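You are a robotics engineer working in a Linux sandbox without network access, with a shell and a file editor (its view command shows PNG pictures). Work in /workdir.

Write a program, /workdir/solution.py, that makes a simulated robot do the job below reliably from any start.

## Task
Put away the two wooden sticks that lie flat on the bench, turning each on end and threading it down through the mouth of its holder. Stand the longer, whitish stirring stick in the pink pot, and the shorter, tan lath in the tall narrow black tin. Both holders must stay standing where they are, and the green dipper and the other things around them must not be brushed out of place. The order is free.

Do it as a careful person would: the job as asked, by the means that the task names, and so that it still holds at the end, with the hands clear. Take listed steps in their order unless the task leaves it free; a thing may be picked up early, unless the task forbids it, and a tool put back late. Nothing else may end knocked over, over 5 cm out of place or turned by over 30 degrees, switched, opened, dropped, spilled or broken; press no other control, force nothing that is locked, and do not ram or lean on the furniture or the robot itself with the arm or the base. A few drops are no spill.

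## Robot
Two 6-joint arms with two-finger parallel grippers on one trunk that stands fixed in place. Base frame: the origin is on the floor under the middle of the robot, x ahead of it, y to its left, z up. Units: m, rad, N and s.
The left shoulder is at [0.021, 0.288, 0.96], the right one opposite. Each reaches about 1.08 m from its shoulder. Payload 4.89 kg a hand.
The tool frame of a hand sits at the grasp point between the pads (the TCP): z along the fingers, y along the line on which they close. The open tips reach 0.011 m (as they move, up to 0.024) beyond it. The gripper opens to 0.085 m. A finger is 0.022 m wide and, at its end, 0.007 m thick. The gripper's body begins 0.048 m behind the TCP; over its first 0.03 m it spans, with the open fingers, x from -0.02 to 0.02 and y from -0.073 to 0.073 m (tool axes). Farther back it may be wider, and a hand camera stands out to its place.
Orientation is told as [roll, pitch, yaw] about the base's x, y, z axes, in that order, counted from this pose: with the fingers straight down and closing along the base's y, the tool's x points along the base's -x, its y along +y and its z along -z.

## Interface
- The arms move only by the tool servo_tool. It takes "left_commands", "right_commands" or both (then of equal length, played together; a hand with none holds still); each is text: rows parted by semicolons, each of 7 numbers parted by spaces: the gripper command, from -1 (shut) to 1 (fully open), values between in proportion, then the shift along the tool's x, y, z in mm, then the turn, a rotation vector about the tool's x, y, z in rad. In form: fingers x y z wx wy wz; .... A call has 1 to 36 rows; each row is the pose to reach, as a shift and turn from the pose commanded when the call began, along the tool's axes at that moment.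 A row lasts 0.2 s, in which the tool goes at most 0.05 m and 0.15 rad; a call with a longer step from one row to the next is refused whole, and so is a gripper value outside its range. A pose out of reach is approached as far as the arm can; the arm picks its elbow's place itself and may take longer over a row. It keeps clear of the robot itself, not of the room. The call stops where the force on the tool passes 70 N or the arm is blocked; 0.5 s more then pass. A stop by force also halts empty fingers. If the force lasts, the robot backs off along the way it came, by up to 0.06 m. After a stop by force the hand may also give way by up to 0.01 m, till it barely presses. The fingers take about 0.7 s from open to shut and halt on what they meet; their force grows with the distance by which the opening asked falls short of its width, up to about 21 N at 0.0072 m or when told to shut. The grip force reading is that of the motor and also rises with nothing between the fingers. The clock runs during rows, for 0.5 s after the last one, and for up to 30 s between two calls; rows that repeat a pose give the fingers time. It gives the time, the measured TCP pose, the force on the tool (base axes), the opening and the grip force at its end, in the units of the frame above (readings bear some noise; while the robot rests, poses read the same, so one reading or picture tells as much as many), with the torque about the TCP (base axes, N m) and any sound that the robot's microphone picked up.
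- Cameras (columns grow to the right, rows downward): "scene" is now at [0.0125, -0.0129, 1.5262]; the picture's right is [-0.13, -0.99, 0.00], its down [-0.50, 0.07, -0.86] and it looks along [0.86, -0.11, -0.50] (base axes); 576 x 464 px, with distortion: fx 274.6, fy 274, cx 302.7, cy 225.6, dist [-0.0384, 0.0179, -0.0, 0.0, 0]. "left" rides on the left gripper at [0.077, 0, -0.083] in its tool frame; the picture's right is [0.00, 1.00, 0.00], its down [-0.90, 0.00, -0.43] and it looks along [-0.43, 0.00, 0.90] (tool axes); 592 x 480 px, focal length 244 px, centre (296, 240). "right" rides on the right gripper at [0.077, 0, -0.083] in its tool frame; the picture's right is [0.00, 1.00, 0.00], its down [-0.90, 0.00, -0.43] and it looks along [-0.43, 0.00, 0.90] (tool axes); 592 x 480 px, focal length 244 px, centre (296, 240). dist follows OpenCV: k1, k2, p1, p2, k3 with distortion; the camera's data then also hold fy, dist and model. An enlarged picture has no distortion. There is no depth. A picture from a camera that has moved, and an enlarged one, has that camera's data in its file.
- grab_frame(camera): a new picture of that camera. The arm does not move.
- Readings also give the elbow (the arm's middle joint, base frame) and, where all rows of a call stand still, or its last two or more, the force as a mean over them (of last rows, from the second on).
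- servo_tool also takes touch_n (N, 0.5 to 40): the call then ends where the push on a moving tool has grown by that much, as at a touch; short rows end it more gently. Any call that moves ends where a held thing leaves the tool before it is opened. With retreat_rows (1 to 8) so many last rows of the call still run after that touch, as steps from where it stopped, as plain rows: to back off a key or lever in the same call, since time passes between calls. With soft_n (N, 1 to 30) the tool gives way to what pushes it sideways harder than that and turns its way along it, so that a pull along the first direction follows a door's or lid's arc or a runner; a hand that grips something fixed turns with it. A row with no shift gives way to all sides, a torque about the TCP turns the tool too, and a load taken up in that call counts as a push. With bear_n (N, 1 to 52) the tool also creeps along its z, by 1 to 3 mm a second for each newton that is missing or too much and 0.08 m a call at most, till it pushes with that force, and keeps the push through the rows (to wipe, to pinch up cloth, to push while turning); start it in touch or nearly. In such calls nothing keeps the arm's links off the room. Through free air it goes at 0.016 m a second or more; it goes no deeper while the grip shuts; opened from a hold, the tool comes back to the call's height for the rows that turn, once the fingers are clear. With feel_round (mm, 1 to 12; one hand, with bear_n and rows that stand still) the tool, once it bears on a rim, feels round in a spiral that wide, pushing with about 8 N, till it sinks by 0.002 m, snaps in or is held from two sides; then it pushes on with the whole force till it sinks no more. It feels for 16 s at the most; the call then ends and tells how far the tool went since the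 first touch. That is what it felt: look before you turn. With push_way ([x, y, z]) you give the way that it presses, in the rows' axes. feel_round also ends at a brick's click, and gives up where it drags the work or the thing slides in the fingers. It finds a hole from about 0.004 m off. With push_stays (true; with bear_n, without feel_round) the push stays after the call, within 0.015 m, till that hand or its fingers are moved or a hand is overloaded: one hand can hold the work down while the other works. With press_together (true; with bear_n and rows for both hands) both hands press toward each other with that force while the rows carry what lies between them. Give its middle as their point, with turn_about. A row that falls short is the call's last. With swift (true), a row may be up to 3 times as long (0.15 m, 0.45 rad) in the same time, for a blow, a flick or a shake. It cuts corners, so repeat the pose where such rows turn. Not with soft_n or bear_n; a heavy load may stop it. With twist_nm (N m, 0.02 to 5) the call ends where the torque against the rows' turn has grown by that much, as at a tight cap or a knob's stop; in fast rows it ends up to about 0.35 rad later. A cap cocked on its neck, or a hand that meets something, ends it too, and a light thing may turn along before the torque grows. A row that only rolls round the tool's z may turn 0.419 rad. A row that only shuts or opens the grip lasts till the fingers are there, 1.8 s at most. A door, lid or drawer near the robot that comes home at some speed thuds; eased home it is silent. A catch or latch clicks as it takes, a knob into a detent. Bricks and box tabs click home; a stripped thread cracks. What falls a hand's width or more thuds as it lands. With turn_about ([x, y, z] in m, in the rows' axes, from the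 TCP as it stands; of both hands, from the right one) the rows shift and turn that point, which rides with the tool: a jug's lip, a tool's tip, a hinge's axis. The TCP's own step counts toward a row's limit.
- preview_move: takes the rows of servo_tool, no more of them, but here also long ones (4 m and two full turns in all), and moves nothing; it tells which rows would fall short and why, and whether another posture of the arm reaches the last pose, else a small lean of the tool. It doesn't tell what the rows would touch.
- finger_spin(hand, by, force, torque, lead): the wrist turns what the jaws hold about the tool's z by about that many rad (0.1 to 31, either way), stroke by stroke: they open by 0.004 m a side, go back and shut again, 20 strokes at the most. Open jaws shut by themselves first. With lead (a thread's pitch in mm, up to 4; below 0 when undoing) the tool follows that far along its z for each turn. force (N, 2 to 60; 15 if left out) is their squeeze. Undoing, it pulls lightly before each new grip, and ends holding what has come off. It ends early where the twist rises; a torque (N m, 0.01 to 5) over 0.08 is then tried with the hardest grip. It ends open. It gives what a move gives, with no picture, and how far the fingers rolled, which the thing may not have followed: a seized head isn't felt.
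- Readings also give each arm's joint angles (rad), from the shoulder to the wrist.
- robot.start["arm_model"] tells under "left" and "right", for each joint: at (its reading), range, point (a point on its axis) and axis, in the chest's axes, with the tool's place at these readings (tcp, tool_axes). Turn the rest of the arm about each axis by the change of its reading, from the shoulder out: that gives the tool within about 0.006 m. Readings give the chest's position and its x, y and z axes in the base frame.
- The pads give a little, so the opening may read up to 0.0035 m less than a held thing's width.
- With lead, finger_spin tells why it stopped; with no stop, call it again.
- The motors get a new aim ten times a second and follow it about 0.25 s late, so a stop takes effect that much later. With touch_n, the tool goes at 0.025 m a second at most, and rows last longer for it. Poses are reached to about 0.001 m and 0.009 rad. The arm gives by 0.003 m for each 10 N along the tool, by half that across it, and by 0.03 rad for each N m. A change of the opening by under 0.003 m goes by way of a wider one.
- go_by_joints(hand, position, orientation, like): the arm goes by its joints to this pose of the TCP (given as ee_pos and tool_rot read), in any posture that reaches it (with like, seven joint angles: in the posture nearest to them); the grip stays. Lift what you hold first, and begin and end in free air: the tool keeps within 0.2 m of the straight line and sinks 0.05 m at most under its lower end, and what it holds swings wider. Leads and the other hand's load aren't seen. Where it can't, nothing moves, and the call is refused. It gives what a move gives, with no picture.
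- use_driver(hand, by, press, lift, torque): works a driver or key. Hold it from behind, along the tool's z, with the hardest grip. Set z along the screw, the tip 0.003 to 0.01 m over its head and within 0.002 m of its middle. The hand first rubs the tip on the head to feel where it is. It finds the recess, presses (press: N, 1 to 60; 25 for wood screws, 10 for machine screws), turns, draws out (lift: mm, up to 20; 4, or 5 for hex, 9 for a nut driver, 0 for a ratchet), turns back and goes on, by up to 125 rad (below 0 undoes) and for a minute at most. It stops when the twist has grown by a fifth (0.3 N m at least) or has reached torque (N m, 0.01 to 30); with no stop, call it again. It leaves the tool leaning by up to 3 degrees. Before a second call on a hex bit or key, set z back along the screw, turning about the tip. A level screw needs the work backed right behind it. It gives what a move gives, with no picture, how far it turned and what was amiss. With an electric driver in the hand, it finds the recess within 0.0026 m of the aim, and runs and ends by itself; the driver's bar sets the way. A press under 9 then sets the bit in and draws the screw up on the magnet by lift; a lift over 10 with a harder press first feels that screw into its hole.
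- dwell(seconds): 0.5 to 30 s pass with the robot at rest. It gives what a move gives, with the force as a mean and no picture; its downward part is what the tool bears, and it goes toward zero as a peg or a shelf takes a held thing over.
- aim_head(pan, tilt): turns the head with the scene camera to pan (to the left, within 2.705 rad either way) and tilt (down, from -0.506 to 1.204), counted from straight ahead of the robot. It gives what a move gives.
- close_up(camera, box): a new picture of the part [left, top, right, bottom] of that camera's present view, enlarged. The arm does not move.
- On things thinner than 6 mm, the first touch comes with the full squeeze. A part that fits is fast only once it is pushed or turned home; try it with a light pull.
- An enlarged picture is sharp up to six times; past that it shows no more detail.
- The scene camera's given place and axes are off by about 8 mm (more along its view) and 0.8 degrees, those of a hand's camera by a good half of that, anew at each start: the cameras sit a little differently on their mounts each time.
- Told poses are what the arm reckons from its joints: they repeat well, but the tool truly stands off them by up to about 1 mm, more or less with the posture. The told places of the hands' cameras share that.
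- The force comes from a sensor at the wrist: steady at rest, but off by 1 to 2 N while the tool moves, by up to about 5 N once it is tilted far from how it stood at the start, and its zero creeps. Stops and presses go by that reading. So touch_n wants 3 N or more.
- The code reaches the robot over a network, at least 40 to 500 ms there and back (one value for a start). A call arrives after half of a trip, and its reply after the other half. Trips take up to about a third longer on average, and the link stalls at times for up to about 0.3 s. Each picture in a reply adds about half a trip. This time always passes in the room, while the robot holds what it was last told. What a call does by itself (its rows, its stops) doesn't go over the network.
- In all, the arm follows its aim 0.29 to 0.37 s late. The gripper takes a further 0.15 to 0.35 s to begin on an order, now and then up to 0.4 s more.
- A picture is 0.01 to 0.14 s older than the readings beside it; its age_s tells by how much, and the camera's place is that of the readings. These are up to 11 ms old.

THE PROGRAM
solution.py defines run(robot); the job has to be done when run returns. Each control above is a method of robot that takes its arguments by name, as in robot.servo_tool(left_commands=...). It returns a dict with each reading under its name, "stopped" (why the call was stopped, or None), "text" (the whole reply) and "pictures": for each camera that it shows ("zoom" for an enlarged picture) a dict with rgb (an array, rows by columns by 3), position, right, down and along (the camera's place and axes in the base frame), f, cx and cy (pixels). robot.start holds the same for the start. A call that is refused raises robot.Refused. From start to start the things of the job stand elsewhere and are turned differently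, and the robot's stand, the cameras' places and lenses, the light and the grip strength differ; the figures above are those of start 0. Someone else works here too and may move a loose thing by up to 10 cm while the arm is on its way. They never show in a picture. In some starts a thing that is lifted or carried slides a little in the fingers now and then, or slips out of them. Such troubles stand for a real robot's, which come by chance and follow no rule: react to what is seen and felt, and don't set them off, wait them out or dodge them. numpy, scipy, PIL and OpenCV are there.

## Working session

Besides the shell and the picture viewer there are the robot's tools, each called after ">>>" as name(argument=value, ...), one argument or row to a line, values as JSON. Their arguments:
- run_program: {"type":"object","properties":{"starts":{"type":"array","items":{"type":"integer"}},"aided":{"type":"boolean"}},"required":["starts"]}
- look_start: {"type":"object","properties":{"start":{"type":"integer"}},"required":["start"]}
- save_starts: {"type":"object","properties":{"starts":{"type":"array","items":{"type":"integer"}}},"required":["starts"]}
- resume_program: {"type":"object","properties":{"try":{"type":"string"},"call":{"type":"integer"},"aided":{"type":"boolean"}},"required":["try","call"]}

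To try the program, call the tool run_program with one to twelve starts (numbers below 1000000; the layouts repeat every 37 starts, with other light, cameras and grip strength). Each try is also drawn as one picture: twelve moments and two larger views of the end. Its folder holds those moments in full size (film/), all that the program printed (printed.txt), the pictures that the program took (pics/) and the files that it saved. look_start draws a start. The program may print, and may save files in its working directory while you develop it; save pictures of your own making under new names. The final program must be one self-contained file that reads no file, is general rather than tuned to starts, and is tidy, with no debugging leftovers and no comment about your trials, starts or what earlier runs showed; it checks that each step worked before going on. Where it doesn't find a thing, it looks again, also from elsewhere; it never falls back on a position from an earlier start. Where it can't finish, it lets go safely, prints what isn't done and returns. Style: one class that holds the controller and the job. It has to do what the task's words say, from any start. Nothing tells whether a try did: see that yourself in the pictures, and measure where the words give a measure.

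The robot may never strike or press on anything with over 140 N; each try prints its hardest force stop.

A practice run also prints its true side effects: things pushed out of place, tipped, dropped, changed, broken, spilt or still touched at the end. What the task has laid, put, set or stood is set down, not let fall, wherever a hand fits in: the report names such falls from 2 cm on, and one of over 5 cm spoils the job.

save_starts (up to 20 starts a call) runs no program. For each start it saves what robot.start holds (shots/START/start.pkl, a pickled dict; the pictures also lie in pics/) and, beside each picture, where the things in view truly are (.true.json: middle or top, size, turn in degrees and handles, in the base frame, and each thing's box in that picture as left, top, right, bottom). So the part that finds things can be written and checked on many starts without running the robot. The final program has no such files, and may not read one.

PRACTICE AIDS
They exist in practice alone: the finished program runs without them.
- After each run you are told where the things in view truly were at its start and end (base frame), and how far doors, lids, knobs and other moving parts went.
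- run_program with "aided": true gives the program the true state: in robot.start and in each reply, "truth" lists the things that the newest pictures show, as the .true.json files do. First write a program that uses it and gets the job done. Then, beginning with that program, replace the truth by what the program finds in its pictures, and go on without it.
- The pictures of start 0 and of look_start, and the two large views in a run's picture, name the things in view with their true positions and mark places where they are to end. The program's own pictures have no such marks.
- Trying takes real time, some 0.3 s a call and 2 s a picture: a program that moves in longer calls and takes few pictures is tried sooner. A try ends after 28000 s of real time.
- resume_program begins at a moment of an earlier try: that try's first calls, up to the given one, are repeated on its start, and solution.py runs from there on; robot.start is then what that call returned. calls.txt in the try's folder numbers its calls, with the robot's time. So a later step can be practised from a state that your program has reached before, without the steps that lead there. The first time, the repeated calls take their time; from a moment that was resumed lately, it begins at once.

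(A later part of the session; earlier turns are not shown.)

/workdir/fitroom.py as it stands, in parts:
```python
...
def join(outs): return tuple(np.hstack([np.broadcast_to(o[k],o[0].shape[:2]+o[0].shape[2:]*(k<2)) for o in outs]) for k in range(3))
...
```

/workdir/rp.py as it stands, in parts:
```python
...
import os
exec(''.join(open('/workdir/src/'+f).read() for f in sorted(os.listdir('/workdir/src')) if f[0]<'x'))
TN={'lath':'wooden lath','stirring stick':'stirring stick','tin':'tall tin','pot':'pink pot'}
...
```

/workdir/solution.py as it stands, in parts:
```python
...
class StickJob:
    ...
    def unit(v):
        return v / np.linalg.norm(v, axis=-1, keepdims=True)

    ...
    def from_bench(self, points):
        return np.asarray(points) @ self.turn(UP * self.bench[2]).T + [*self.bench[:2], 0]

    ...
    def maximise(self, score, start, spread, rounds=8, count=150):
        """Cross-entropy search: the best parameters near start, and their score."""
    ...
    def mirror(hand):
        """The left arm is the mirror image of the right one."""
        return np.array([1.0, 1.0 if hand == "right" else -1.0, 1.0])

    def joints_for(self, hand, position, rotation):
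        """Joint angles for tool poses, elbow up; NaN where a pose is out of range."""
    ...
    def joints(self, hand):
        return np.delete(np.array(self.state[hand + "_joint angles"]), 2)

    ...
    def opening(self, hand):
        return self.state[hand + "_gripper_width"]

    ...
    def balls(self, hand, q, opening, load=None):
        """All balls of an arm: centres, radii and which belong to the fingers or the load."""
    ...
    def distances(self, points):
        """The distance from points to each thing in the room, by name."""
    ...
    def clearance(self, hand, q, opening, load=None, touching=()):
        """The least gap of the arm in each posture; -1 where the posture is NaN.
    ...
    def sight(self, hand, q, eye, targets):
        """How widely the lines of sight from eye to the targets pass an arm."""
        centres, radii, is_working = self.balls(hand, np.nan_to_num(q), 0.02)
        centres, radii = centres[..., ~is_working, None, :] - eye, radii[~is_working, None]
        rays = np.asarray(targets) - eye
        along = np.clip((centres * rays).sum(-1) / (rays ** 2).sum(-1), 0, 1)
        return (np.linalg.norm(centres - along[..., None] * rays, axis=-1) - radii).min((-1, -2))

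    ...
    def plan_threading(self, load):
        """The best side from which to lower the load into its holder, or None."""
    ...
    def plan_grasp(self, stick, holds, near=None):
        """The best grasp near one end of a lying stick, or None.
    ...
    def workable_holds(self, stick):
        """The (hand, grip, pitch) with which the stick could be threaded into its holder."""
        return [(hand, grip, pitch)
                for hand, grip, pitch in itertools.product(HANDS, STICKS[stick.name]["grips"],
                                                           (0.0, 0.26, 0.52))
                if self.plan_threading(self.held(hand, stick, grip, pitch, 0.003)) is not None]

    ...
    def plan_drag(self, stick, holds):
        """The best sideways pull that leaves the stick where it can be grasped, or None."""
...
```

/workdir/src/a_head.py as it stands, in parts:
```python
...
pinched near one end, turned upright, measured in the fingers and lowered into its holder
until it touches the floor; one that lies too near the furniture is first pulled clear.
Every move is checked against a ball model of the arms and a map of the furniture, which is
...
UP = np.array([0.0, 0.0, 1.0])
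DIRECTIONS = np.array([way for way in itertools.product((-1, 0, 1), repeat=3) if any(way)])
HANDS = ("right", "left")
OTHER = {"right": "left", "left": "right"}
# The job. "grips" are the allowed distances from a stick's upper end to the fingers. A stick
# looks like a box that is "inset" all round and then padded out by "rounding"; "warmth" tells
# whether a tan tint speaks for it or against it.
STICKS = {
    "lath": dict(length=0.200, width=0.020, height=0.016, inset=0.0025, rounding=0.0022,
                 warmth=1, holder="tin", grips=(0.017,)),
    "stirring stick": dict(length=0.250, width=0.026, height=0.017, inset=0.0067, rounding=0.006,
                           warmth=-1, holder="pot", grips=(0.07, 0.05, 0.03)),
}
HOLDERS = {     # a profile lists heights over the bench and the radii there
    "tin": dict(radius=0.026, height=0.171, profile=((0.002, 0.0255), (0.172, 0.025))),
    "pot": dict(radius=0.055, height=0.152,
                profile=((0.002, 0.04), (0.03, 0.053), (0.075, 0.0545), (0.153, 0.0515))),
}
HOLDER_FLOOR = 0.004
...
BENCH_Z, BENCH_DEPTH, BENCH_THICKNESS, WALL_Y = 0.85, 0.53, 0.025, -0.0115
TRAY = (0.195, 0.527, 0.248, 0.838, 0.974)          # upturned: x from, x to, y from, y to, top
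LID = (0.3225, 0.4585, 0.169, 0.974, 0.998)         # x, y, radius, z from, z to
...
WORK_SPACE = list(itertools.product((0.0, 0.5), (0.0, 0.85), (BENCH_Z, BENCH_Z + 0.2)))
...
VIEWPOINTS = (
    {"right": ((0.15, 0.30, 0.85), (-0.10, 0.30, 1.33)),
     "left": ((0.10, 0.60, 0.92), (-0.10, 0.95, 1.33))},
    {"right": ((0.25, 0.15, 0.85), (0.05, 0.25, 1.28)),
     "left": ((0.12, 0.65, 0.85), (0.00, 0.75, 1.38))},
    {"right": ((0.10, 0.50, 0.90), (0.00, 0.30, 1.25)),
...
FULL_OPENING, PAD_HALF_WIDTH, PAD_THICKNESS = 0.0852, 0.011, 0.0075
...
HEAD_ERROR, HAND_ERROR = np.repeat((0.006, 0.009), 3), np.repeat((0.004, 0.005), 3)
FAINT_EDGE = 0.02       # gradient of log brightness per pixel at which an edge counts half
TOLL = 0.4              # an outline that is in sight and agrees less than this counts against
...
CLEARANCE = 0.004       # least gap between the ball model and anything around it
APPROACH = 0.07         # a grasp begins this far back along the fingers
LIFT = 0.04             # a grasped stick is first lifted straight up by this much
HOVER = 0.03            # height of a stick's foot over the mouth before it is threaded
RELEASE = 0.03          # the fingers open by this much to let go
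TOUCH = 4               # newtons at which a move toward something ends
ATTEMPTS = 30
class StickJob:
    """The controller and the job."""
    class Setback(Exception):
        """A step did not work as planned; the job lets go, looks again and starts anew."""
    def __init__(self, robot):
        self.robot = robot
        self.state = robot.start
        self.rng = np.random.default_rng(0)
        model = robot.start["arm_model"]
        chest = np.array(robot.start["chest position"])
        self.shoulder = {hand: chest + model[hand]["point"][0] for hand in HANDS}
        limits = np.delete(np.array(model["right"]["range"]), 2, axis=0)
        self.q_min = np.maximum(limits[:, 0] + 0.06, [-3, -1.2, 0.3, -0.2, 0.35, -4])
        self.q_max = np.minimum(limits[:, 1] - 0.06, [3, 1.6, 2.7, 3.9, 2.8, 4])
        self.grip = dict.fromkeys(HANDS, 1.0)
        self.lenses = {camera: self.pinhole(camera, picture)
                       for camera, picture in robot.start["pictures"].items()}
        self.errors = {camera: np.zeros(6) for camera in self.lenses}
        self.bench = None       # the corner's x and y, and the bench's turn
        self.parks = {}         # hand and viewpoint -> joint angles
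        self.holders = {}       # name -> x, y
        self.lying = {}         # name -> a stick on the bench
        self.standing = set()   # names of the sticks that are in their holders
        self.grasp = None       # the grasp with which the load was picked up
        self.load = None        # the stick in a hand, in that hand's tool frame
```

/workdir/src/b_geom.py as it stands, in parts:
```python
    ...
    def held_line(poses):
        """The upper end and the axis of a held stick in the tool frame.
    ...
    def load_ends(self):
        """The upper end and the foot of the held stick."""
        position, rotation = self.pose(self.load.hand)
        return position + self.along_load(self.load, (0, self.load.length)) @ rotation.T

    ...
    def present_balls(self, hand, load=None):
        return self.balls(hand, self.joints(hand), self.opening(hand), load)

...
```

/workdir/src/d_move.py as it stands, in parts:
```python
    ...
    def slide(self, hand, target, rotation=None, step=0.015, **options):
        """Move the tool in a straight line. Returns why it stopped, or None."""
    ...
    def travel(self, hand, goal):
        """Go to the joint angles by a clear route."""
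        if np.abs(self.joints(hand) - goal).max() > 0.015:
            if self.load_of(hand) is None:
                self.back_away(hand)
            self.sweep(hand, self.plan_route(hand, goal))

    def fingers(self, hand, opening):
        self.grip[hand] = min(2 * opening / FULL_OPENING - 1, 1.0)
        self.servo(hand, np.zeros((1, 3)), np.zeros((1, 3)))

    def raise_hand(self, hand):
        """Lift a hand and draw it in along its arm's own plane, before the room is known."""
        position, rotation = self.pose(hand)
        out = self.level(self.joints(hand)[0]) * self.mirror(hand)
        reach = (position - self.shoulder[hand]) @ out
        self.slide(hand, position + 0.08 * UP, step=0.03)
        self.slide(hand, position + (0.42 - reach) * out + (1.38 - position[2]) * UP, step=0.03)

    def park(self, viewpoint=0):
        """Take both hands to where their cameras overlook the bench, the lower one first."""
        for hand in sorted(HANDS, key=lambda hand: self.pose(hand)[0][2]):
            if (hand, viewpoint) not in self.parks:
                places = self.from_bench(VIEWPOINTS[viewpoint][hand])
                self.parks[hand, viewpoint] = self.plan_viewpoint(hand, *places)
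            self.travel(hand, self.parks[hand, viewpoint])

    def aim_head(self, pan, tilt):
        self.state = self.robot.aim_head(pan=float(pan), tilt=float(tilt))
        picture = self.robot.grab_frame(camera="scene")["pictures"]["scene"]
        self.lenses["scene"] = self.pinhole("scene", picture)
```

```bash
cd /workdir && python3 -c "
import pickle
d=pickle.load(open('shots/0/start.pkl','rb')); print([k for k in d]); print(d['head pan, tilt'])
for s in range(37): 
    d=pickle.load(open(f'shots/{s}/start.pkl','rb')); print(d['head pan, tilt'],end=' ')
"
python3 - <<'EOF'
def sub(f,a,b,cnt=1):
    s=open('/workdir/src/'+f).read(); assert a in s,(f,a); open('/workdir/src/'+f,'w').write(s.replace(a,b) if cnt==0 else s.replace(a,b,cnt))
sub('d_move.py','''            if (hand, viewpoint) not in self.parks:
                places = self.from_bench(VIEWPOINTS[viewpoint][hand])
                self.parks[hand, viewpoint] = self.plan_viewpoint(hand, *places)
            self.travel(hand, self.parks[hand, viewpoint])
''','''            goal = self.parks.get((hand, viewpoint))
            if goal is None or self.clearance(hand, goal[None], FULL_OPENING)[0] <= CLEARANCE:
                places = self.from_bench(VIEWPOINTS[viewpoint][hand])
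                goal = self.parks[hand, viewpoint] = self.plan_viewpoint(hand, *places)
            self.travel(hand, goal)
''')
EOF
cat > src/e_see.py <<'EOF'

    # ------------------------------------------------------------------ pictures

    def mount(self, camera):
        """The pose of what carries a camera: its hand, or the base for the head."""
        return self.pose(camera) if camera in HANDS else (np.zeros(3), np.eye(3))

    def pinhole(self, camera, picture):
        """A picture's camera as it is told, in the frame of its mount."""
        position, rotation = self.mount(camera)
        axes = np.column_stack([picture[name] for name in ("right", "down", "along")])
        told = (picture["position"] - position) @ rotation, rotation.T @ axes
        return SimpleNamespace(camera=camera, mount=(position, rotation), told=told, f=picture["f"],
                               centre=np.array([picture["cx"], picture["cy"]]) - 0.5,
                               size=np.array(picture["rgb"].shape[1::-1]))

    def place(self, view, error=None):
        """Set a view's eye and axes, corrected for how its camera sits on the mount."""
        position, rotation = view.mount
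        error = self.errors[view.camera] if error is None else error
        view.eye = position + (view.told[0] + error[..., :3]) @ rotation.T
        view.axes = rotation @ self.turn(error[..., 3:]) @ view.told[1]
        return view

    @staticmethod
    def project(view, points):
        """Pixels and depths of points."""
        seen = (np.asarray(points) - view.eye) @ view.axes
        depth = np.maximum(seen[..., 2:], 0.02)
        return view.centre + view.f * seen[..., :2] / depth, depth

    def look(self, camera, points=None, margin=0.02):
        """A new view from a camera, enlarged to the points if there are any."""
        lens = self.lenses[camera]
        low, high = np.zeros(2), lens.size
        if points is not None:
            lens.mount = self.mount(camera)
            pixels, depth = self.project(self.place(lens), points)
            low = np.clip((pixels - margin * lens.f / depth).min(0), 0, lens.size - 80)
            high = np.clip((pixels + margin * lens.f / depth).max(0), low + 80, lens.size)
        reply = self.robot.close_up(camera=camera, box=[int(v) for v in (*low, *high)])
        return self.develop(camera, reply["pictures"]["zoom"])

    def overview(self):
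        """The work space as each of the three cameras sees it, without the arms."""
        return [self.hide_arms(self.look(camera, self.from_bench(WORK_SPACE)))
                for camera in ("scene", *HANDS)]

    def develop(self, camera, picture):
        """A view with its map of edges: at each pixel their doubled direction, and a mask."""
        view = self.place(self.pinhole(camera, picture))
        view.colour = cv2.GaussianBlur(np.log(picture["rgb"] + np.float32(30)), (0, 0), 0.9)
        gx, gy = (cv2.Sobel(view.colour, -1, dx, 1 - dx, scale=0.125) for dx in (1, 0))
        xx, yy, xy = (gx * gx).sum(2), (gy * gy).sum(2), (gx * gy).sum(2)
        energy = (xx + yy) / 2 + cv2.GaussianBlur(xx + yy, (0, 0), 3) + FAINT_EDGE ** 2
        view.edges = np.dstack([(xx - yy) / energy, 2 * xy / energy, np.ones_like(energy)])
        view.blurred = {}
        return view

    def hide(self, view, centres, radii):
        """Blank out the part of a view that is covered by the hull of these balls."""
        points = centres[:, None] + np.reshape(radii, (-1, 1, 1)) * self.unit(DIRECTIONS)
        pixels, depth = self.project(view, points.reshape(-1, 3))
        if (depth > 0.02).any():
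            hull = cv2.convexHull(pixels[depth[:, 0] > 0.02].astype(np.int32))
            cv2.fillConvexPoly(view.edges, hull, (0, 0, 0))
            view.blurred = {}

    def hide_arms(self, view):
        for hand in HANDS:
            centres, radii, _ = self.present_balls(hand)
            position, rotation = self.pose(hand)
            for side in (1, -1):
                finger = (radii < 0.012) & ((centres - position) @ rotation[:, 1] * side > 0)
                self.hide(view, centres[finger], radii[finger])
            large = (radii > 0.012) & (np.linalg.norm(centres - view.eye, axis=1) > 0.07)
            for centre, radius in zip(centres[large], radii[large]):
                self.hide(view, centre[None], radius + 0.003)
        return view

    def hide_holder(self, view, name):
        rim = self.mouth(name) + HOLDERS[name]["radius"] * self.level(np.arange(12) * np.pi / 6)
        self.hide(view, np.vstack([rim, rim - (HOLDERS[name]["height"] - 0.01) * UP]), 0.002)

    def hide_tray(self, view):
        x0, x1, y0, y1, top = TRAY
        corners = itertools.product((x0 + 0.01, x1), (y0 + 0.01, y1), (BENCH_Z + 0.03, top))
        self.hide(view, self.from_bench(list(corners)), 0)
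        ring = np.array([*LID[:2], LID[4] - 0.01]) + LID[2] * self.level(np.arange(16) * np.pi / 8)
        self.hide(view, self.from_bench(ring), 0.005)

    # ------------------------------------------------------------------ matching

    @staticmethod
    def sample(image, pixels):
        parts = np.array_split(pixels.astype(np.float32), len(pixels) // 30000 + 1)
        return np.concatenate([cv2.remap(image, part, None, cv2.INTER_LINEAR) for part in parts])

    def agreement(self, view, outline, blur=0.0):
        """How well outlines lie on the view's edges, and the share of them that is in sight.

        An outline is a row of points, tangents and weights; blur widens the edges by about
        that many metres.
        """
        points, tangents, weights = outline
        seen = (points - view.eye[..., None, :]).astype(np.float32) @ view.axes.astype(np.float32)
        along = tangents.astype(np.float32) @ view.axes.astype(np.float32)
        depth = np.maximum(seen[..., 2:], 0.02)
        flat = seen[..., :2] / depth
        du, dv = np.moveaxis(along[..., :2] - flat * along[..., 2:], -1, 0)
        sigma = min(round(blur * view.f / np.median(depth[::37])), 30)
        if sigma not in view.blurred:
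            view.blurred[sigma] = view.edges.copy()
            if sigma:
                view.blurred[sigma][..., :2] = (cv2.GaussianBlur(view.edges[..., :2], (0, 0), sigma)
                                                * np.hypot(1, sigma / 1.5))
        samples = self.sample(view.blurred[sigma], view.centre + view.f * flat)
        cosine, sine, shown = np.moveaxis(samples, -1, 0)
        response = (cosine * (dv * dv - du * du) - 2 * sine * du * dv) / (du * du + dv * dv + 1e-9)
        counted = np.maximum(weights, 0)
        total = counted.sum(-1) + 1e-9
        return (weights * response).sum(-1) / total, (counted * shown).sum(-1) / total

    def matcher(self, views, model, toll=0.0):
        """The score of a model's poses: its agreement, less a toll on what is in sight."""
        def score(poses, blur=0.0):
            results = (self.agreement(view, model(poses, view), blur) for view in views)
            return sum(value - toll * shown for value, shown in results)
        return score

    def shown(self, views, model, pose):
        """How much of a model is in sight, summed over the views."""
        return sum(self.agreement(view, model(pose[None], view))[1][0] for view in views)

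    def quality(self, views, model, pose):
        """The mean agreement of what is in sight of a model; low where little is in sight."""
        return self.matcher(views, model)(pose[None])[0] / max(self.shown(views, model, pose), 0.7)

    def polish(self, score, pose, steps, blur):
        """The best pose within a step or so, matched ever more sharply; and its score."""
        for share, width in ((0.5, 0.7), (0.2, 0.3), (0, 0.15)):
            pose, value = self.maximise(lambda poses: score(poses, share * blur), pose,
                                        width * np.array(steps), len(pose) + 1, 20 * len(pose) + 4)
        return pose, value

    def search(self, score, grid, steps, blur, keep=4):
        """The best distinct poses, starting from a grid: (pose, score), the best first."""
        values = np.concatenate([score(part, blur)
                                 for part in np.array_split(grid, len(grid) // 4000 + 1)])
        found = []
        while len(found) < keep and np.isfinite(values).any():
            start = grid[np.argmax(values)]
            values[(np.abs(grid - start) < 2.5 * np.array(steps)).all(1)] = -np.inf
            found.append(self.polish(score, start, steps, blur))
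        return sorted(found, key=lambda item: -item[1])

    @staticmethod
    def lattice(low, high, steps):
        spans = [np.arange(a, b + 1e-9, step) for a, b, step in zip(low, high, steps)]
        return np.stack(np.meshgrid(*spans, indexing="ij"), axis=-1).reshape(-1, len(spans))

    # ------------------------------------------------------------------ outlines

    def line_outline(self, lines):
        """Points and tangents along lines, each given as start, end and number of points."""
        return (np.vstack([np.linspace(start, end, count) for start, end, count in lines]),
                np.vstack([[self.unit(np.subtract(end, start))] * count
                           for start, end, count in lines]))

    def pad_outline(self, position, rotation):
        """The edges of the open fingers' pads, as their own hand's camera sees them."""
        points, tangents = self.line_outline([
            ((x, side * y, z), (to_x, side * to_y, to_z), count)
            for (x, y, z), (to_x, to_y, to_z), count in PAD_EDGES for side in (1, -1)])
        return ((position + points @ rotation.T)[None], (tangents @ rotation.T)[None],
                np.ones(len(points)))

    def bench_outline(self, poses, view=None):
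        """The edges of the bench, the tray and the lid; a pose is the corner's x, y and turn."""
        (x0, x1, y0, y1, top), low = TRAY, BENCH_Z - BENCH_THICKNESS
        points, tangents = self.line_outline([
            ((0, 0.02, BENCH_Z), (0, y1, BENCH_Z), 16), ((0, 0.02, low), (0, y1, low), 16),
            ((0.02, 0, BENCH_Z), (x1 - 0.03, 0, BENCH_Z), 20),
            ((x0, y0 + 0.01, BENCH_Z), (x0, y1 - 0.02, BENCH_Z), 16),
            ((x0 + 0.03, y0 + 0.0055, top), (x1 - 0.03, y0 + 0.0055, top), 10),
            ((x1 - 0.0025, y0 + 0.02, top), (x1 - 0.0025, y0 + 0.13, top), 5)])
        angles = np.r_[np.linspace(0, 2 * np.pi, 24, endpoint=False), np.linspace(2.2, 4.1, 8)]
        rim = np.c_[np.tile(LID[:2], (32, 1)), np.repeat([LID[4], LID[3] + 0.0045], (24, 8))]
        points = np.vstack([points, rim + LID[2] * self.level(angles)])
        tangents = np.vstack([tangents, self.level(angles + np.pi / 2)])
        turn = self.turn(-UP * poses[:, 2:])
        return points @ turn + (poses * (1 - UP))[:, None], tangents @ turn, np.ones(len(points))

    def holder_outline(self, name):
        """The model of a standing holder, its rim and its sides; its pose is x and y."""
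        z, r = np.array(HOLDERS[name]["profile"]).T
        heights = np.linspace(z[0], z[-1], 18)[1:-1]
        radii = np.interp(heights, z, r)
        slopes = (np.interp(heights + 0.003, z, r) - np.interp(heights - 0.003, z, r)) / 0.006
        ring = np.linspace(-np.pi, np.pi, 24, endpoint=False)
        front = np.linspace(-1.1, 1.1, 9)

        def model(poses, view):
            base = np.c_[poses, np.full(len(poses), BENCH_Z)][:, None]
            eye = view.eye - base
            facing = np.arctan2(eye[..., 1], eye[..., 0])
            cosine = (radii + slopes * (eye[..., 2] - heights)) / np.hypot(eye[..., 0], eye[..., 1])
            parts = []
            for side in (1, -1):
                out = self.level(facing + side * np.arccos(np.clip(cosine, -1, 1)))
                parts.append((out * radii[:, None] + UP * heights[:, None],
                              out * slopes[:, None] + UP, np.abs(cosine) < 1))
            for angles, end in ((facing + ring, -1), (facing + front, 0)):
                parts.append((self.level(angles) * r[end] + UP * z[end],
                              self.level(angles + np.pi / 2), np.ones_like(angles)))
            points, tangents, weights = (np.hstack(part) for part in zip(*parts))
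            return base + points, tangents, weights
        return model

    @staticmethod
    def shape(name, on_edge=False):
        """A stick's measures as it lies on its broad side, or on its narrow one."""
        spec = STICKS[name]
        width, height = sorted((spec["width"], spec["height"]), reverse=not on_edge)
        return SimpleNamespace(name=name, length=spec["length"], width=width, height=height)

    def stick_outline(self, stick, centres, rotations, eye):
        """The silhouettes of a stick. Edges that run on past its ends count against them."""
        inset, rounding = STICKS[stick.name]["inset"], STICKS[stick.name]["rounding"]
        half = np.array([stick.length, stick.width, stick.height]) / 2 - inset
        seen = np.einsum("mi,mij->mj", eye - centres, rotations)
        facing = np.where(np.abs(seen) > half, np.sign(seen), 0)
        past = half[0] + rounding + np.array([0.008, 0.016])
        spots = (np.r_[np.linspace(-0.97, 0.97, 20) * half[0], past, -past],
                 np.array([-0.5, 0.5]) * half[1], np.array([-0.5, 0.5]) * half[2])
        worths = (np.repeat([1.0, -1.0], (20, 4)), np.full(2, 2.0), np.full(2, 1.0))
        points, tangents, weights = [], [], []
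        for a, side in itertools.product(range(3), (1, -1)):
            line, b, c = np.eye(3)[a], (a + 1) % 3, (a + 2) % 3
            corner = np.zeros_like(centres)
            corner[:, b] = np.where(facing[:, c] != 0, side * facing[:, c], facing[:, b])
            corner[:, c] = np.where(facing[:, b] != 0, -side * facing[:, b], facing[:, c])
            edge = corner * half + side * rounding * self.unit(np.cross(seen - corner * half, line))
            points.append(edge[:, None] + spots[a][:, None] * line)
            tangents.append(np.broadcast_to(line, points[-1].shape))
            weights.append(facing[:, [b, c]].any(1)[:, None] * worths[a])
        turn = np.swapaxes(rotations, 1, 2)
        return (centres[:, None] + np.hstack(points) @ turn, np.hstack(tangents) @ turn,
                np.hstack(weights))

    def lying_outline(self, stick):
        """The model of a stick that lies on the bench; a pose is its x, y and heading."""
        def model(poses, view):
            centres = np.c_[poses[:, :2], np.full(len(poses), BENCH_Z + stick.height / 2)]
            frames = self.axes(self.level(poses[:, 2]), UP)
            return self.stick_outline(stick, centres, frames, view.eye)
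        return model

    def held_outline(self, load):
        """The model of the stick in a hand; a pose is as for held_line."""
        position, rotation = self.pose(load.hand)

        def model(poses, view):
            top, axis = self.held_line(poses)
            frames = rotation @ self.axes(axis, np.cross(axis, [0.0, 1.0, 0.0]))
            centres = position + (top + axis * load.length / 2) @ rotation.T
            return self.stick_outline(load, centres, frames, view.eye)
        return model

    def standing_outline(self, name):
        """The model of what a stick shows of itself above its holder.

        A pose is where it stands on the floor and where it passes the mouth, each as x and y in
        shares of its play there, and its heading.
        """
        holder, stub = STICKS[name]["holder"], self.shape(name)
        depth = HOLDERS[holder]["height"] - HOLDER_FLOOR
        play = HOLDERS[holder]["radius"] - stub.height / 2 - 0.003
        mouth, stub.length = self.mouth(holder), stub.length - depth

        def model(poses, view):
            spots = np.pad(poses[:, :4].reshape(-1, 2, 2), ((0, 0), (0, 0), (0, 1)))
            spots *= play / np.maximum(np.linalg.norm(spots, axis=2, keepdims=True), 1)
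            foot = mouth - depth * UP + spots[:, 0]
            axis = self.unit(mouth + spots[:, 1] - foot)
            frames = self.axes(axis, np.cross(axis, self.level(poses[:, 4])))
            centres = foot + axis * (depth + stub.length / 2)
            points, tangents, weights = self.stick_outline(stub, centres, frames, view.eye)
            return points, tangents, np.where(points[..., 2] > mouth[2] - 0.01, weights, 0)
        return model, np.array([0.012 / play] * 2 + [0.004 / play] * 2 + [0.4])
EOF
cat > src/f_find.py <<'EOF'

    # ------------------------------------------------------------------ finding things

    def calibrate(self, view, outline, blur):
        """Find how a camera sits on its mount, from its view of a known outline."""
        spread = HAND_ERROR if view.camera in HANDS else HEAD_ERROR

        def score(errors, blur):
            return (self.agreement(self.place(view, errors), outline, blur)[0]
                    - 0.004 * ((errors / spread) ** 2).sum(1))

        grid = 1.2 * spread * self.rng.normal(size=(12000, 6))
        self.errors[view.camera] = self.search(score, grid, 0.6 * spread, blur, 3)[0][0]
        self.place(view)

    def adjust(self, views):
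        """Fit the bench's place and the hands' cameras to all these views together."""
        pads = [self.pad_outline(*view.mount) for view in views]

        def score(poses, blur):
            bench = self.bench_outline(poses[:, :3])
            errors = dict(zip(HANDS, (poses[:, 3:9], poses[:, 9:])))
            total = -0.004 * ((poses[:, 3:] / np.tile(HAND_ERROR, 2)) ** 2).sum(1)
            for view, pad in zip(views, pads):
                self.place(view, errors[view.camera])
                total += self.agreement(view, bench, blur)[0]
                total += self.agreement(view, pad, blur / 6)[0]
            return total

        pose = np.concatenate([self.bench, *(self.errors[hand] for hand in HANDS)])
        spread = np.r_[0.002, 0.002, 0.003, np.tile(np.repeat((0.0004, 0.003), 3), 2)]
        for blur, width in ((0.003, 1), (0, 0.4)):
            pose, _ = self.maximise(lambda poses: score(poses, blur), pose, width * spread, 18, 240)
        self.bench, self.errors["right"], self.errors["left"] = np.split(pose, (3, 9))
        for view in views:
            self.place(view)

    def match_bench(self, views, near=None):
        """The bench's pose: roughly from anywhere ahead, or exactly from near a rough one."""
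        if near is None:
            steps, blur, keep = (0.02, 0.02, 0.04), 0.012, 8
            grid = self.lattice((0.5, -0.5, -1.0), (1.1, 0.5, 1.0), steps)
            grid[:, :2] -= (self.turn(UP * grid[:, 2:]) @ [0.2, 0.45, 0])[:, :2]
        else:
            steps, blur, keep = np.array([0.008, 0.008, 0.016]), 0.005, 2
            grid = near + self.lattice(-steps * (7, 7, 4), steps * (7, 7, 4), steps)
        return self.search(self.matcher(views, self.bench_outline), grid, steps, blur, keep)[0][0]

    def bench_places(self, step, margin):
        """A grid over the bench's top, without what is within margin of the furniture."""
        flat = self.lattice((0, 0), (BENCH_DEPTH, 0.95), (step, step))
        points = self.from_bench(np.c_[flat, np.full(len(flat), BENCH_Z + 0.01)])
        return points[self.distances(points)["furniture"] > margin, :2]

    def find_holder(self, views, name):
        """Note where a holder stands. Returns whether it is seen."""
        grid, model = self.bench_places(0.007, 0.02), self.holder_outline(name)
        if name in self.holders:
            grid = grid[np.linalg.norm(grid - self.holders[name], axis=1) < 0.13]
        place = self.search(self.matcher(views, model), grid, (0.007, 0.007), 0.004, 3)[0][0]
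        if self.quality(views, model, place) < 0.47:
            return False
        self.holders[name] = place
        return True

    def stands(self, views, name):
        """Whether a stick is seen in its holder; less proof is asked if it was put there."""
        model, steps = self.standing_outline(name)
        grid = self.rng.uniform((-1, -1, -1, -1, 0), (1, 1, 1, 1, np.pi), (8000, 5))
        pose = self.search(self.matcher(views, model), grid, steps, 0.003, 6)[0][0]
        return self.quality(views, model, pose) > (0.5 if name in self.standing else 0.6)

    def colouring(self, views, stick, poses):
        """How far lying sticks stand out from the bench beside them: in brightness, in warmth."""
        axis = self.level(poses[:, 2:])
        middle = np.c_[poses[:, :2], np.full(len(poses), BENCH_Z + 0.8 * stick.height)][:, None]
        line = middle + axis * stick.length * np.linspace(-0.42, 0.42, 7)[:, None]
        points = np.hstack([line + side * np.cross(UP, axis) for side in (0, 0.028, -0.028)])
        bright = warm = 0
        for view in views:
            pixels = self.project(view, points)[0]
            colour = self.sample(view.colour, pixels).reshape(-1, 3, 7, 3)
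            shown = self.sample(view.edges, pixels)[..., 2].reshape(-1, 3, 7).min(1)
            level, tint = colour.mean(-1), colour[..., 0] - colour[..., 2]
            bright += (shown * np.tanh((level[:, 0] - level[:, 1:].max(1)) / 0.06)).mean(1)
            warm += (shown * np.clip((tint[:, 0] - tint[:, 1:].min(1) - 0.04) / 0.06, 0, 1)).mean(1)
        return bright, warm

    def lying_matches(self, views, name, grid, keep):
        """The believable ways in which a stick lies on the bench, from a grid of poses."""
        broad, narrow, found = self.shape(name), self.shape(name, on_edge=True), []
        steps = np.array([0.01, 0.01, 0.07])
        grid = grid[np.argsort(-self.colouring(views, broad, grid)[0])[:1500]]
        scores = [self.matcher(views, self.lying_outline(shape), TOLL) for shape in (broad, narrow)]
        for pose, value in self.search(scores[0], grid, steps, 0.005, keep):
            edge_pose, edge_value = self.polish(scores[1], pose, steps / 2, 0.0025)
            on_edge = edge_value > value + 0.1 * len(views)
            stick = self.shape(name, on_edge)
            if on_edge:
                pose, value = edge_pose, edge_value
            bright, warm = self.colouring(views, stick, pose[None])
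            shown = self.shown(views, self.lying_outline(stick), pose)
            stick.value = (value + 0.4 * bright[0] + 0.25 * STICKS[name]["warmth"] * warm[0]
                           - 0.32 * max(shown, 0.6))
            stick.pose, stick.axis = pose, self.level(pose[2])
            stick.centre = np.array([*pose[:2], BENCH_Z + stick.height / 2])
            found.append(stick)
        return [stick for stick in found if stick.value > 0]

    def find_lying(self, views, names):
        """Those of these sticks that are seen on the bench, each matched to a different thing."""
        for view in views:
            self.hide_tray(view)
            for holder in self.holders:
                self.hide_holder(view, holder)
        places, headings = self.bench_places(0.01, 0), np.arange(0, np.pi, 0.07)
        grid = np.c_[np.repeat(places, len(headings), axis=0), np.tile(headings, len(places))]
        ends = self.level(grid[:, 2]) * 0.09 * np.array([-1, 1])[:, None, None]
        ends += np.c_[grid[:, :2], np.full(len(grid), BENCH_Z + 0.01)]
        grid = grid[self.distances(ends)["furniture"].min(0) > -0.005]
        options = [self.lying_matches(views, name, grid, 6) + [None] for name in names]

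        def worth(sticks):
            same = any(np.linalg.norm(np.cross(a.centre - b.centre, a.axis)) < 0.012
                       and np.linalg.norm(a.centre - b.centre) < 0.18
                       and abs(a.axis @ b.axis) > 0.98 for a, b in itertools.combinations(sticks, 2))
            return -1 if same else sum(stick.value for stick in sticks)

        choices = ([stick for stick in choice if stick] for choice in itertools.product(*options))
        return {stick.name: stick for stick in max(choices, key=worth)}

    def find_load(self, views):
        """Note how the held stick lies in the fingers. Returns whether it is seen well."""
        load = self.load
        model, spread = self.held_outline(load), np.array([0.006, 0.0007, 0.02, 0.3, 0.006])
        match = self.matcher(views, model, TOLL)

        def score(poses, blur):
            return match(poses, blur) - 0.01 * (((poses - load.pose) / spread) ** 2).sum(1)

        steps = (0.003, 0.001, 0.008, 0.025, 0.006)
        offsets = self.lattice((-0.006, 0, -0.024, -0.25, 0), (0.012, 0, 0.104, 0.7, 0), steps)
        pose, value = self.search(score, load.pose + offsets, steps, 0.003, 4)[0]
        if value <= 0:
            return False
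        load.pose = pose
        return self.shown([view for view in views if view.camera != load.hand], model, pose) > 0.35
EOF
cat > src/g_job.py <<'EOF'

    # ------------------------------------------------------------------ the job

    def find_bench(self):
        """Find the bench, and on the way how the three cameras sit on their mounts."""
        near = []
        for hand in HANDS:
            self.raise_hand(hand)
            pads = self.pad_outline(*self.pose(hand))
            near.append(self.look(hand, pads[0][0], 0.01))
            self.calibrate(near[-1], pads, 0.0012)
        wide = [self.hide_arms(self.look(hand)) for hand in HANDS]
        pan, tilt = self.state["head pan, tilt"]
        for swing in (0, -0.4, 0.4):
            self.aim_head(pan + swing, tilt)
            view = self.hide_arms(self.look("scene"))
            bench = self.match_bench(near + wide, self.match_bench([view] + wide))
            if self.quality(near + wide, self.bench_outline, bench) > 0.5:
                break
        else:
            raise self.Setback("the bench is not seen")
        self.bench = bench
        x, y, z = self.from_bench([0.15, 0.45, BENCH_Z + 0.07]) - self.eye("scene")
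        self.aim_head(np.arctan2(y, x), np.arctan2(-z, np.hypot(x, y)))
        self.park()
        work = self.from_bench(WORK_SPACE)
        self.adjust(near + [self.look(hand, work) for hand in HANDS])
        view = self.hide_arms(self.look("scene", work))
        self.calibrate(view, self.bench_outline(self.bench[None]), 0.004)
        self.calibrated = True

    def survey(self):
        """Find the holders and the sticks. What is missed is looked for from elsewhere."""
        self.lying, standing, holders = {}, set(), set()
        for viewpoint in range(len(VIEWPOINTS)):
            self.park(viewpoint)
            views = self.overview()
            holders |= {name for name in HOLDERS if self.find_holder(views, name)}
            standing |= {name for name in STICKS
                         if STICKS[name]["holder"] in holders and self.stands(views, name)}
            self.lying.update(self.find_lying(views, [n for n in STICKS if n not in standing]))
            if holders == set(HOLDERS) and standing | set(self.lying) == set(STICKS):
                break
        self.park()
        self.standing = standing
        self.lying = {name: self.lying[name] for name in STICKS
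                      if name in self.lying and name not in standing}
        if holders != set(HOLDERS):
            raise self.Setback("a holder is not seen")

    def confirm(self, stick):
        """Make sure that a stick has not been moved since it was found."""
        views = self.overview()
        seen = self.find_lying(views, self.lying).get(stick.name)
        if seen is not None and (np.linalg.norm(seen.centre - stick.centre) > 0.012
                                 or abs(seen.axis @ stick.axis) < 0.995):
            there = self.lying_matches(views, stick.name, stick.pose[None], 1)
            if not there or there[0].value < seen.value - 0.15:
                raise self.Setback(f"the {stick.name} has been moved")

    def reach(self, plan, stick, early):
        """Bring the fingers down at a stick; they may meet something by so much too early."""
        hand = plan.hand
        self.fingers(hand, plan.opening)
        self.travel(hand, plan.q)
        self.confirm(stick)
        try:
            stopped = self.slide(hand, plan.above, plan.rotation, touch_n=TOUCH)
            stopped = stopped or self.slide(hand, plan.position, plan.rotation, 0.005, touch_n=TOUCH)
            if np.linalg.norm(self.pose(hand)[0] - plan.position) > early:
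                raise self.Setback(f"the fingers met something on their way to the {stick.name}")
            self.confirm(stick)
        except self.Setback:
            self.slide(hand, plan.above)
            raise
        return stopped

    def drag(self, hook, stick):
        """Pull a stick sideways with the shut fingers."""
        pressed = self.reach(hook, stick, 0.025)
        start = self.pose(hook.hand)[0] - (0.0015 * UP if pressed else 0)
        self.slide(hook.hand, start + hook.pull, hook.rotation, 0.006, touch_n=15)
        self.slide(hook.hand, self.pose(hook.hand)[0] + 0.035 * UP)

    def holding(self):
        """Whether the fingers are as far apart as the stick is thick, one way or the other."""
        spec = STICKS[self.load.name]
        return spec["height"] - 0.005 < self.opening(self.load.hand) < spec["width"] + 0.005

    def check_grip(self):
        if not self.holding():
            raise self.Setback(f"the {self.load.name} is not in the fingers")

    def pick_up(self, grasp, stick):
        """Grasp a stick, lift it and see how it lies in the fingers."""
        hand, load = grasp.hand, grasp.load
        self.reach(grasp, stick, 0.006)
        self.fingers(hand, 0)
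        self.grasp, self.load = grasp, load
        del self.lying[stick.name]
        self.check_grip()
        on_edge = self.opening(hand) < (stick.width + stick.height) / 2
        vars(load).update(vars(self.shape(stick.name, on_edge)))
        self.slide(hand, grasp.position + LIFT * UP, grasp.rotation, 0.008)
        self.check_grip()
        self.find_load([self.hide_arms(self.look(camera, self.load_ends(), 0.08))
                        for camera in ("scene", *HANDS)])
        depth = HOLDERS[STICKS[stick.name]["holder"]]["height"] - HOLDER_FLOOR
        if load.length - load.pose[2] < depth:
            raise self.Setback(f"the {stick.name} is gripped too far from its end")

    def inspect(self):
        """Find the holder and the stick above it anew, if need be with the free hand moved."""
        hand, holder = self.load.hand, STICKS[self.load.name]["holder"]
        idle = OTHER[hand]
        for heading in (None, 1.2, 0.6):
            self.check_grip()
            mouth = self.mouth(holder)
            if heading is not None:
                way = self.level(self.bench[2] + heading * self.mirror(idle)[1])
                self.travel(idle, self.plan_viewpoint(idle, mouth, mouth - 0.33 * way + 0.22 * UP))
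            views = [self.hide_arms(self.look(camera, [mouth - 0.1 * UP, mouth + 0.18 * UP], 0.11))
                     for camera in ("scene", idle)]
            for view, name in itertools.product(views, HOLDERS):
                if (np.linalg.norm(self.mouth(name) - view.eye)
                        < np.linalg.norm(mouth - view.eye) - 0.03):
                    self.hide_holder(view, name)
            if self.find_holder(views, holder):
                for view in views:
                    self.hide_holder(view, holder)
                if self.find_load(views + [self.hide_arms(self.look(hand))]):
                    return
        raise self.Setback(f"the {self.load.name} is not seen over the {holder}")

    def threading(self, stay):
        plan = self.plan_threading(self.load, 0.0, stay)
        if plan is None:
            raise self.Setback(f"there is no room to thread the {self.load.name}")
        return plan

    def lower(self, plan):
        """Thread the stick down from over the mouth. Returns whether it got to the floor."""
        hand, holder = self.load.hand, STICKS[self.load.name]["holder"]
        if self.slide(hand, plan.high - (HOVER + 0.02) * UP, plan.rotation, 0.005, touch_n=TOUCH):
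            return False
        self.inspect()
        plan, foot = self.threading(1.0), self.load_ends()[1]
        if (np.linalg.norm(foot[:2] - self.holders[holder]) > HOLDERS[holder]["radius"] - 0.005
                or np.abs(plan.q - self.joints(hand)).max() > 0.4):
            return False
        if not self.slide(hand, plan.low + 0.015 * UP, plan.rotation, 0.005, touch_n=TOUCH):
            self.slide(hand, plan.low - 0.012 * UP, plan.rotation, 0.002, touch_n=TOUCH)
        return self.holding() and self.pose(hand)[0][2] < plan.low[2] + 0.018

    def lift_out(self):
        """Raise the hand until the foot of its stick is clear of the holder's mouth."""
        hand, mouth = self.load.hand, self.mouth(STICKS[self.load.name]["holder"])
        rise = mouth[2] + HOVER - self.load_ends()[1][2]
        self.slide(hand, self.pose(hand)[0] + max(rise, 0) * UP, step=0.008)

    def thread(self):
        """Carry the held stick over its holder, set it down inside and let go of it."""
        load, hand = self.load, self.load.hand
        self.travel(hand, self.threading(0.0).q)
        for _ in range(6):
            self.inspect()
            plan = self.threading(0.05)
            if (np.abs(plan.q - self.joints(hand)).max() > 0.4
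                    or np.linalg.norm(plan.high - self.pose(hand)[0]) > 0.03):
                self.travel(hand, plan.q)
                continue
            self.slide(hand, plan.high, plan.rotation, 0.008)
            try:
                if self.lower(plan):
                    self.release()
                    self.standing.add(load.name)
                    return
            finally:
                if self.load is not None:
                    self.lift_out()
        raise self.Setback(f"the {load.name} does not go into its holder")

    def release(self):
        """Open the fingers and draw them back."""
        hand, self.load = self.load.hand, None
        self.fingers(hand, max(self.opening(hand) + RELEASE, self.grasp.opening))
        position, rotation = self.pose(hand)
        self.slide(hand, position - APPROACH * rotation[:, 2], touch_n=10)

    def let_go(self):
        """If a stick is still in the fingers, lay it back where it was picked up."""
        if self.load is None:
            return
        grasp, hand = self.grasp, self.load.hand
        if np.linalg.norm(self.pose(hand)[0] - grasp.position) > LIFT + 0.005 and self.holding():
            self.travel(hand, self.joints_for(hand, grasp.position + LIFT * UP, grasp.rotation))
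        if self.holding():
            self.slide(hand, grasp.position, grasp.rotation, 0.004, touch_n=TOUCH)
        if np.linalg.norm(self.pose(hand)[0] - grasp.position) < LIFT + 0.005:
            self.fingers(hand, grasp.opening)
            self.slide(hand, grasp.above, touch_n=10)
        self.load = None

    def advance(self):
        """Put away the first stick that can be grasped, or pull one to where it can be."""
        for stick in self.lying.values():
            holds = self.workable_holds(stick)
            grasp = self.plan_grasp(stick, holds)
            if grasp is not None:
                self.pick_up(grasp, stick)
                return self.thread()
            hook = self.plan_drag(stick, holds)
            if hook is not None:
                return self.drag(hook, stick)
        raise self.Setback("no stick can be reached")

    def run(self):
        """Look and work in turn until both sticks are seen standing. The last rounds only tidy."""
        for attempts_left in range(ATTEMPTS, -3, -1):
            try:
                self.let_go()
                if not self.calibrated:
                    self.find_bench()
                self.survey()
                if not self.lying or attempts_left <= 0:
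                    break
                self.advance()
            except self.Setback as setback:
                print(f"Setback: {setback}.")
        for name, spec in STICKS.items():
            if name in self.standing:
                print(f"Done: the {name} stands in the {spec['holder']}.")
            else:
                print(f"Not done: the {name} is not seen standing in the {spec['holder']}.")


def run(robot):
    StickJob(robot).run()
EOF
sed -i 's/^        self.bench = None       # the corner/        self.calibrated = False\n&/' src/a_head.py
cat > dev.py <<'EOF'


# ---- practice wrapper
import time, traceback, pickle
np.set_printoptions(precision=3, suppress=True, linewidth=200)
class Dev(StickJob):
    def say(self, *a):
        self.notes.append(f"{self.state['time_s']:.0f} " + " ".join(str(x) for x in a))
    def develop(self, camera, picture):
        v = super().develop(camera, picture)
        self.log.append(dict(cam=camera, tag=' '.join(f.name for f in traceback.extract_stack()[-6:-2]), pic={**picture, 'rgb': cv2.imencode('.png', picture['rgb'])[1]},
            state={k: v for k, v in self.state.items() if k not in ('pictures', 'text', 'truth')}, truth=getattr(self.robot,'seen',{}).copy(),
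            job=pickle.loads(pickle.dumps({k: getattr(self, k) for k in ('errors', 'bench', 'holders', 'lying', 'standing', 'load')}))))
        return v
    def quality(self, views, model, pose):
        q = super().quality(views, model, pose); self.say('  q', model.__qualname__.split('.')[1][:6], round(q, 2), pose if len(pose) < 4 else ''); return q
    def find_lying(self, views, names):
        f = super().find_lying(views, names); self.say('  lying', [(n[:4], s.pose, round(float(s.value), 2), s.width) for n, s in f.items()]); return f
    def find_load(self, views):
        ok = super().find_load(views); m = self.held_outline(self.load)
        self.say('  load', ok, self.load.pose, 'q', np.array([self.agreement(v, m(self.load.pose[None], v)) for v in views])[..., 0].T.round(2).tolist(), 'w', self.opening(self.load.hand)); return ok
    def servo(self, hand, shifts, turns, **o):
        s = super().servo(hand, shifts, turns, **o)
        if s: self.say('  stop', hand, s[:50], self.pose(hand)[0], self.state[hand + '_force'])
        return s
    def park(self, viewpoint=0):
        if viewpoint: self.say('ELSEWHERE', viewpoint)
        return super().park(viewpoint)
    def plan_viewpoint(self, hand, target, eye):
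        if self.load is not None: self.say('IDLE MOVES')
        return super().plan_viewpoint(hand, target, eye)
    def pick_up(self, g, s): self.say('PICK', s.name, g.hand, g.load.pose); return super().pick_up(g, s)
    def drag(self, g, s): self.say('DRAG', s.name, g.hand, g.pull); return super().drag(g, s)
    def lower(self, p):
        r = super().lower(p); self.say('LOWER', r, (self.pose(self.load.hand)[0] - p.low)); return r
    def survey(self): self.say('SURVEY'); return super().survey()


def run(robot):
    j = Dev(robot); j.notes = []; j.log = []
    class S(Exception):
        def __init__(self, m): super().__init__(m); j.say('SETBACK', m)
    j.Setback = S
    try:
        j.run()
    finally:
        open('notes.txt', 'w').write('\n'.join(j.notes) + f'\ncpu {time.process_time():.0f}\n')
        pickle.dump(dict(log=j.log, start={k: v for k, v in robot.start.items() if k != 'pictures'}, cams={c: {**p, 'rgb': p['rgb'].shape} for c, p in robot.start['pictures'].items()}), open('dev.pkl', 'wb'))
EOF
rm src/z_aided.py; cat src/[a-g]*.py > final.py; cat final.py dev.py > solution.py; python3 -m py_compile solution.py; awk 'length>100{print FILENAME": "FNR}' final.py; wc final.py; python3 -m pyflakes final.py
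```

```text
['stopped', 'text', 'time_s', 'left_ee_pos', 'left_tool_rot', 'left_force', 'left_wrist_torque', 'left_gripper_width', 'left_grasp_force', 'left_joint angles', 'left_elbow', 'right_ee_pos', 'right_tool_rot', 'right_force', 'right_wrist_torque', 'right_gripper_width', 'right_grasp_force', 'right_joint angles', 'right_elbow', 'chest position', 'chest axes', 'head pan, tilt', 'pictures', 'arm_model']
[-0.131, 0.525]
[-0.131, 0.525] [0.096, 0.616] [-0.237, 0.433] [-0.225, 0.609] [-0.169, 0.721] [-0.106, 0.501] [-0.159, 0.771] [-0.253, 0.48] [-0.38, 0.499] [0.559, 0.771] [-0.131, 0.599] [-0.202, 0.63] [-0.112, 0.576] [-0.052, 0.616] [-0.33, 0.543] [-0.23, 0.461] [-0.059, 0.532] [-0.072, 0.703] [-0.223, 0.721] [-0.244, 0.557] [-0.047, 0.642] [0.075, 0.485] [-0.049, 0.644] [-0.349, 0.752] [-0.063, 0.782] [-0.089, 0.81] [-0.19, 0.483] [-0.271, 0.733] [-0.112, 0.63] [-0.29, 0.597] [-0.003, 0.59] [0.094, 0.62] [-0.164, 0.689] [-0.347, 0.721] [-0.188, 0.628] [-0.265, 0.45] [-0.271, 0.7] final.py: 1089
final.py: 1179
 1348  8396 72940 final.py
python3.13: No module named pyflakes
```

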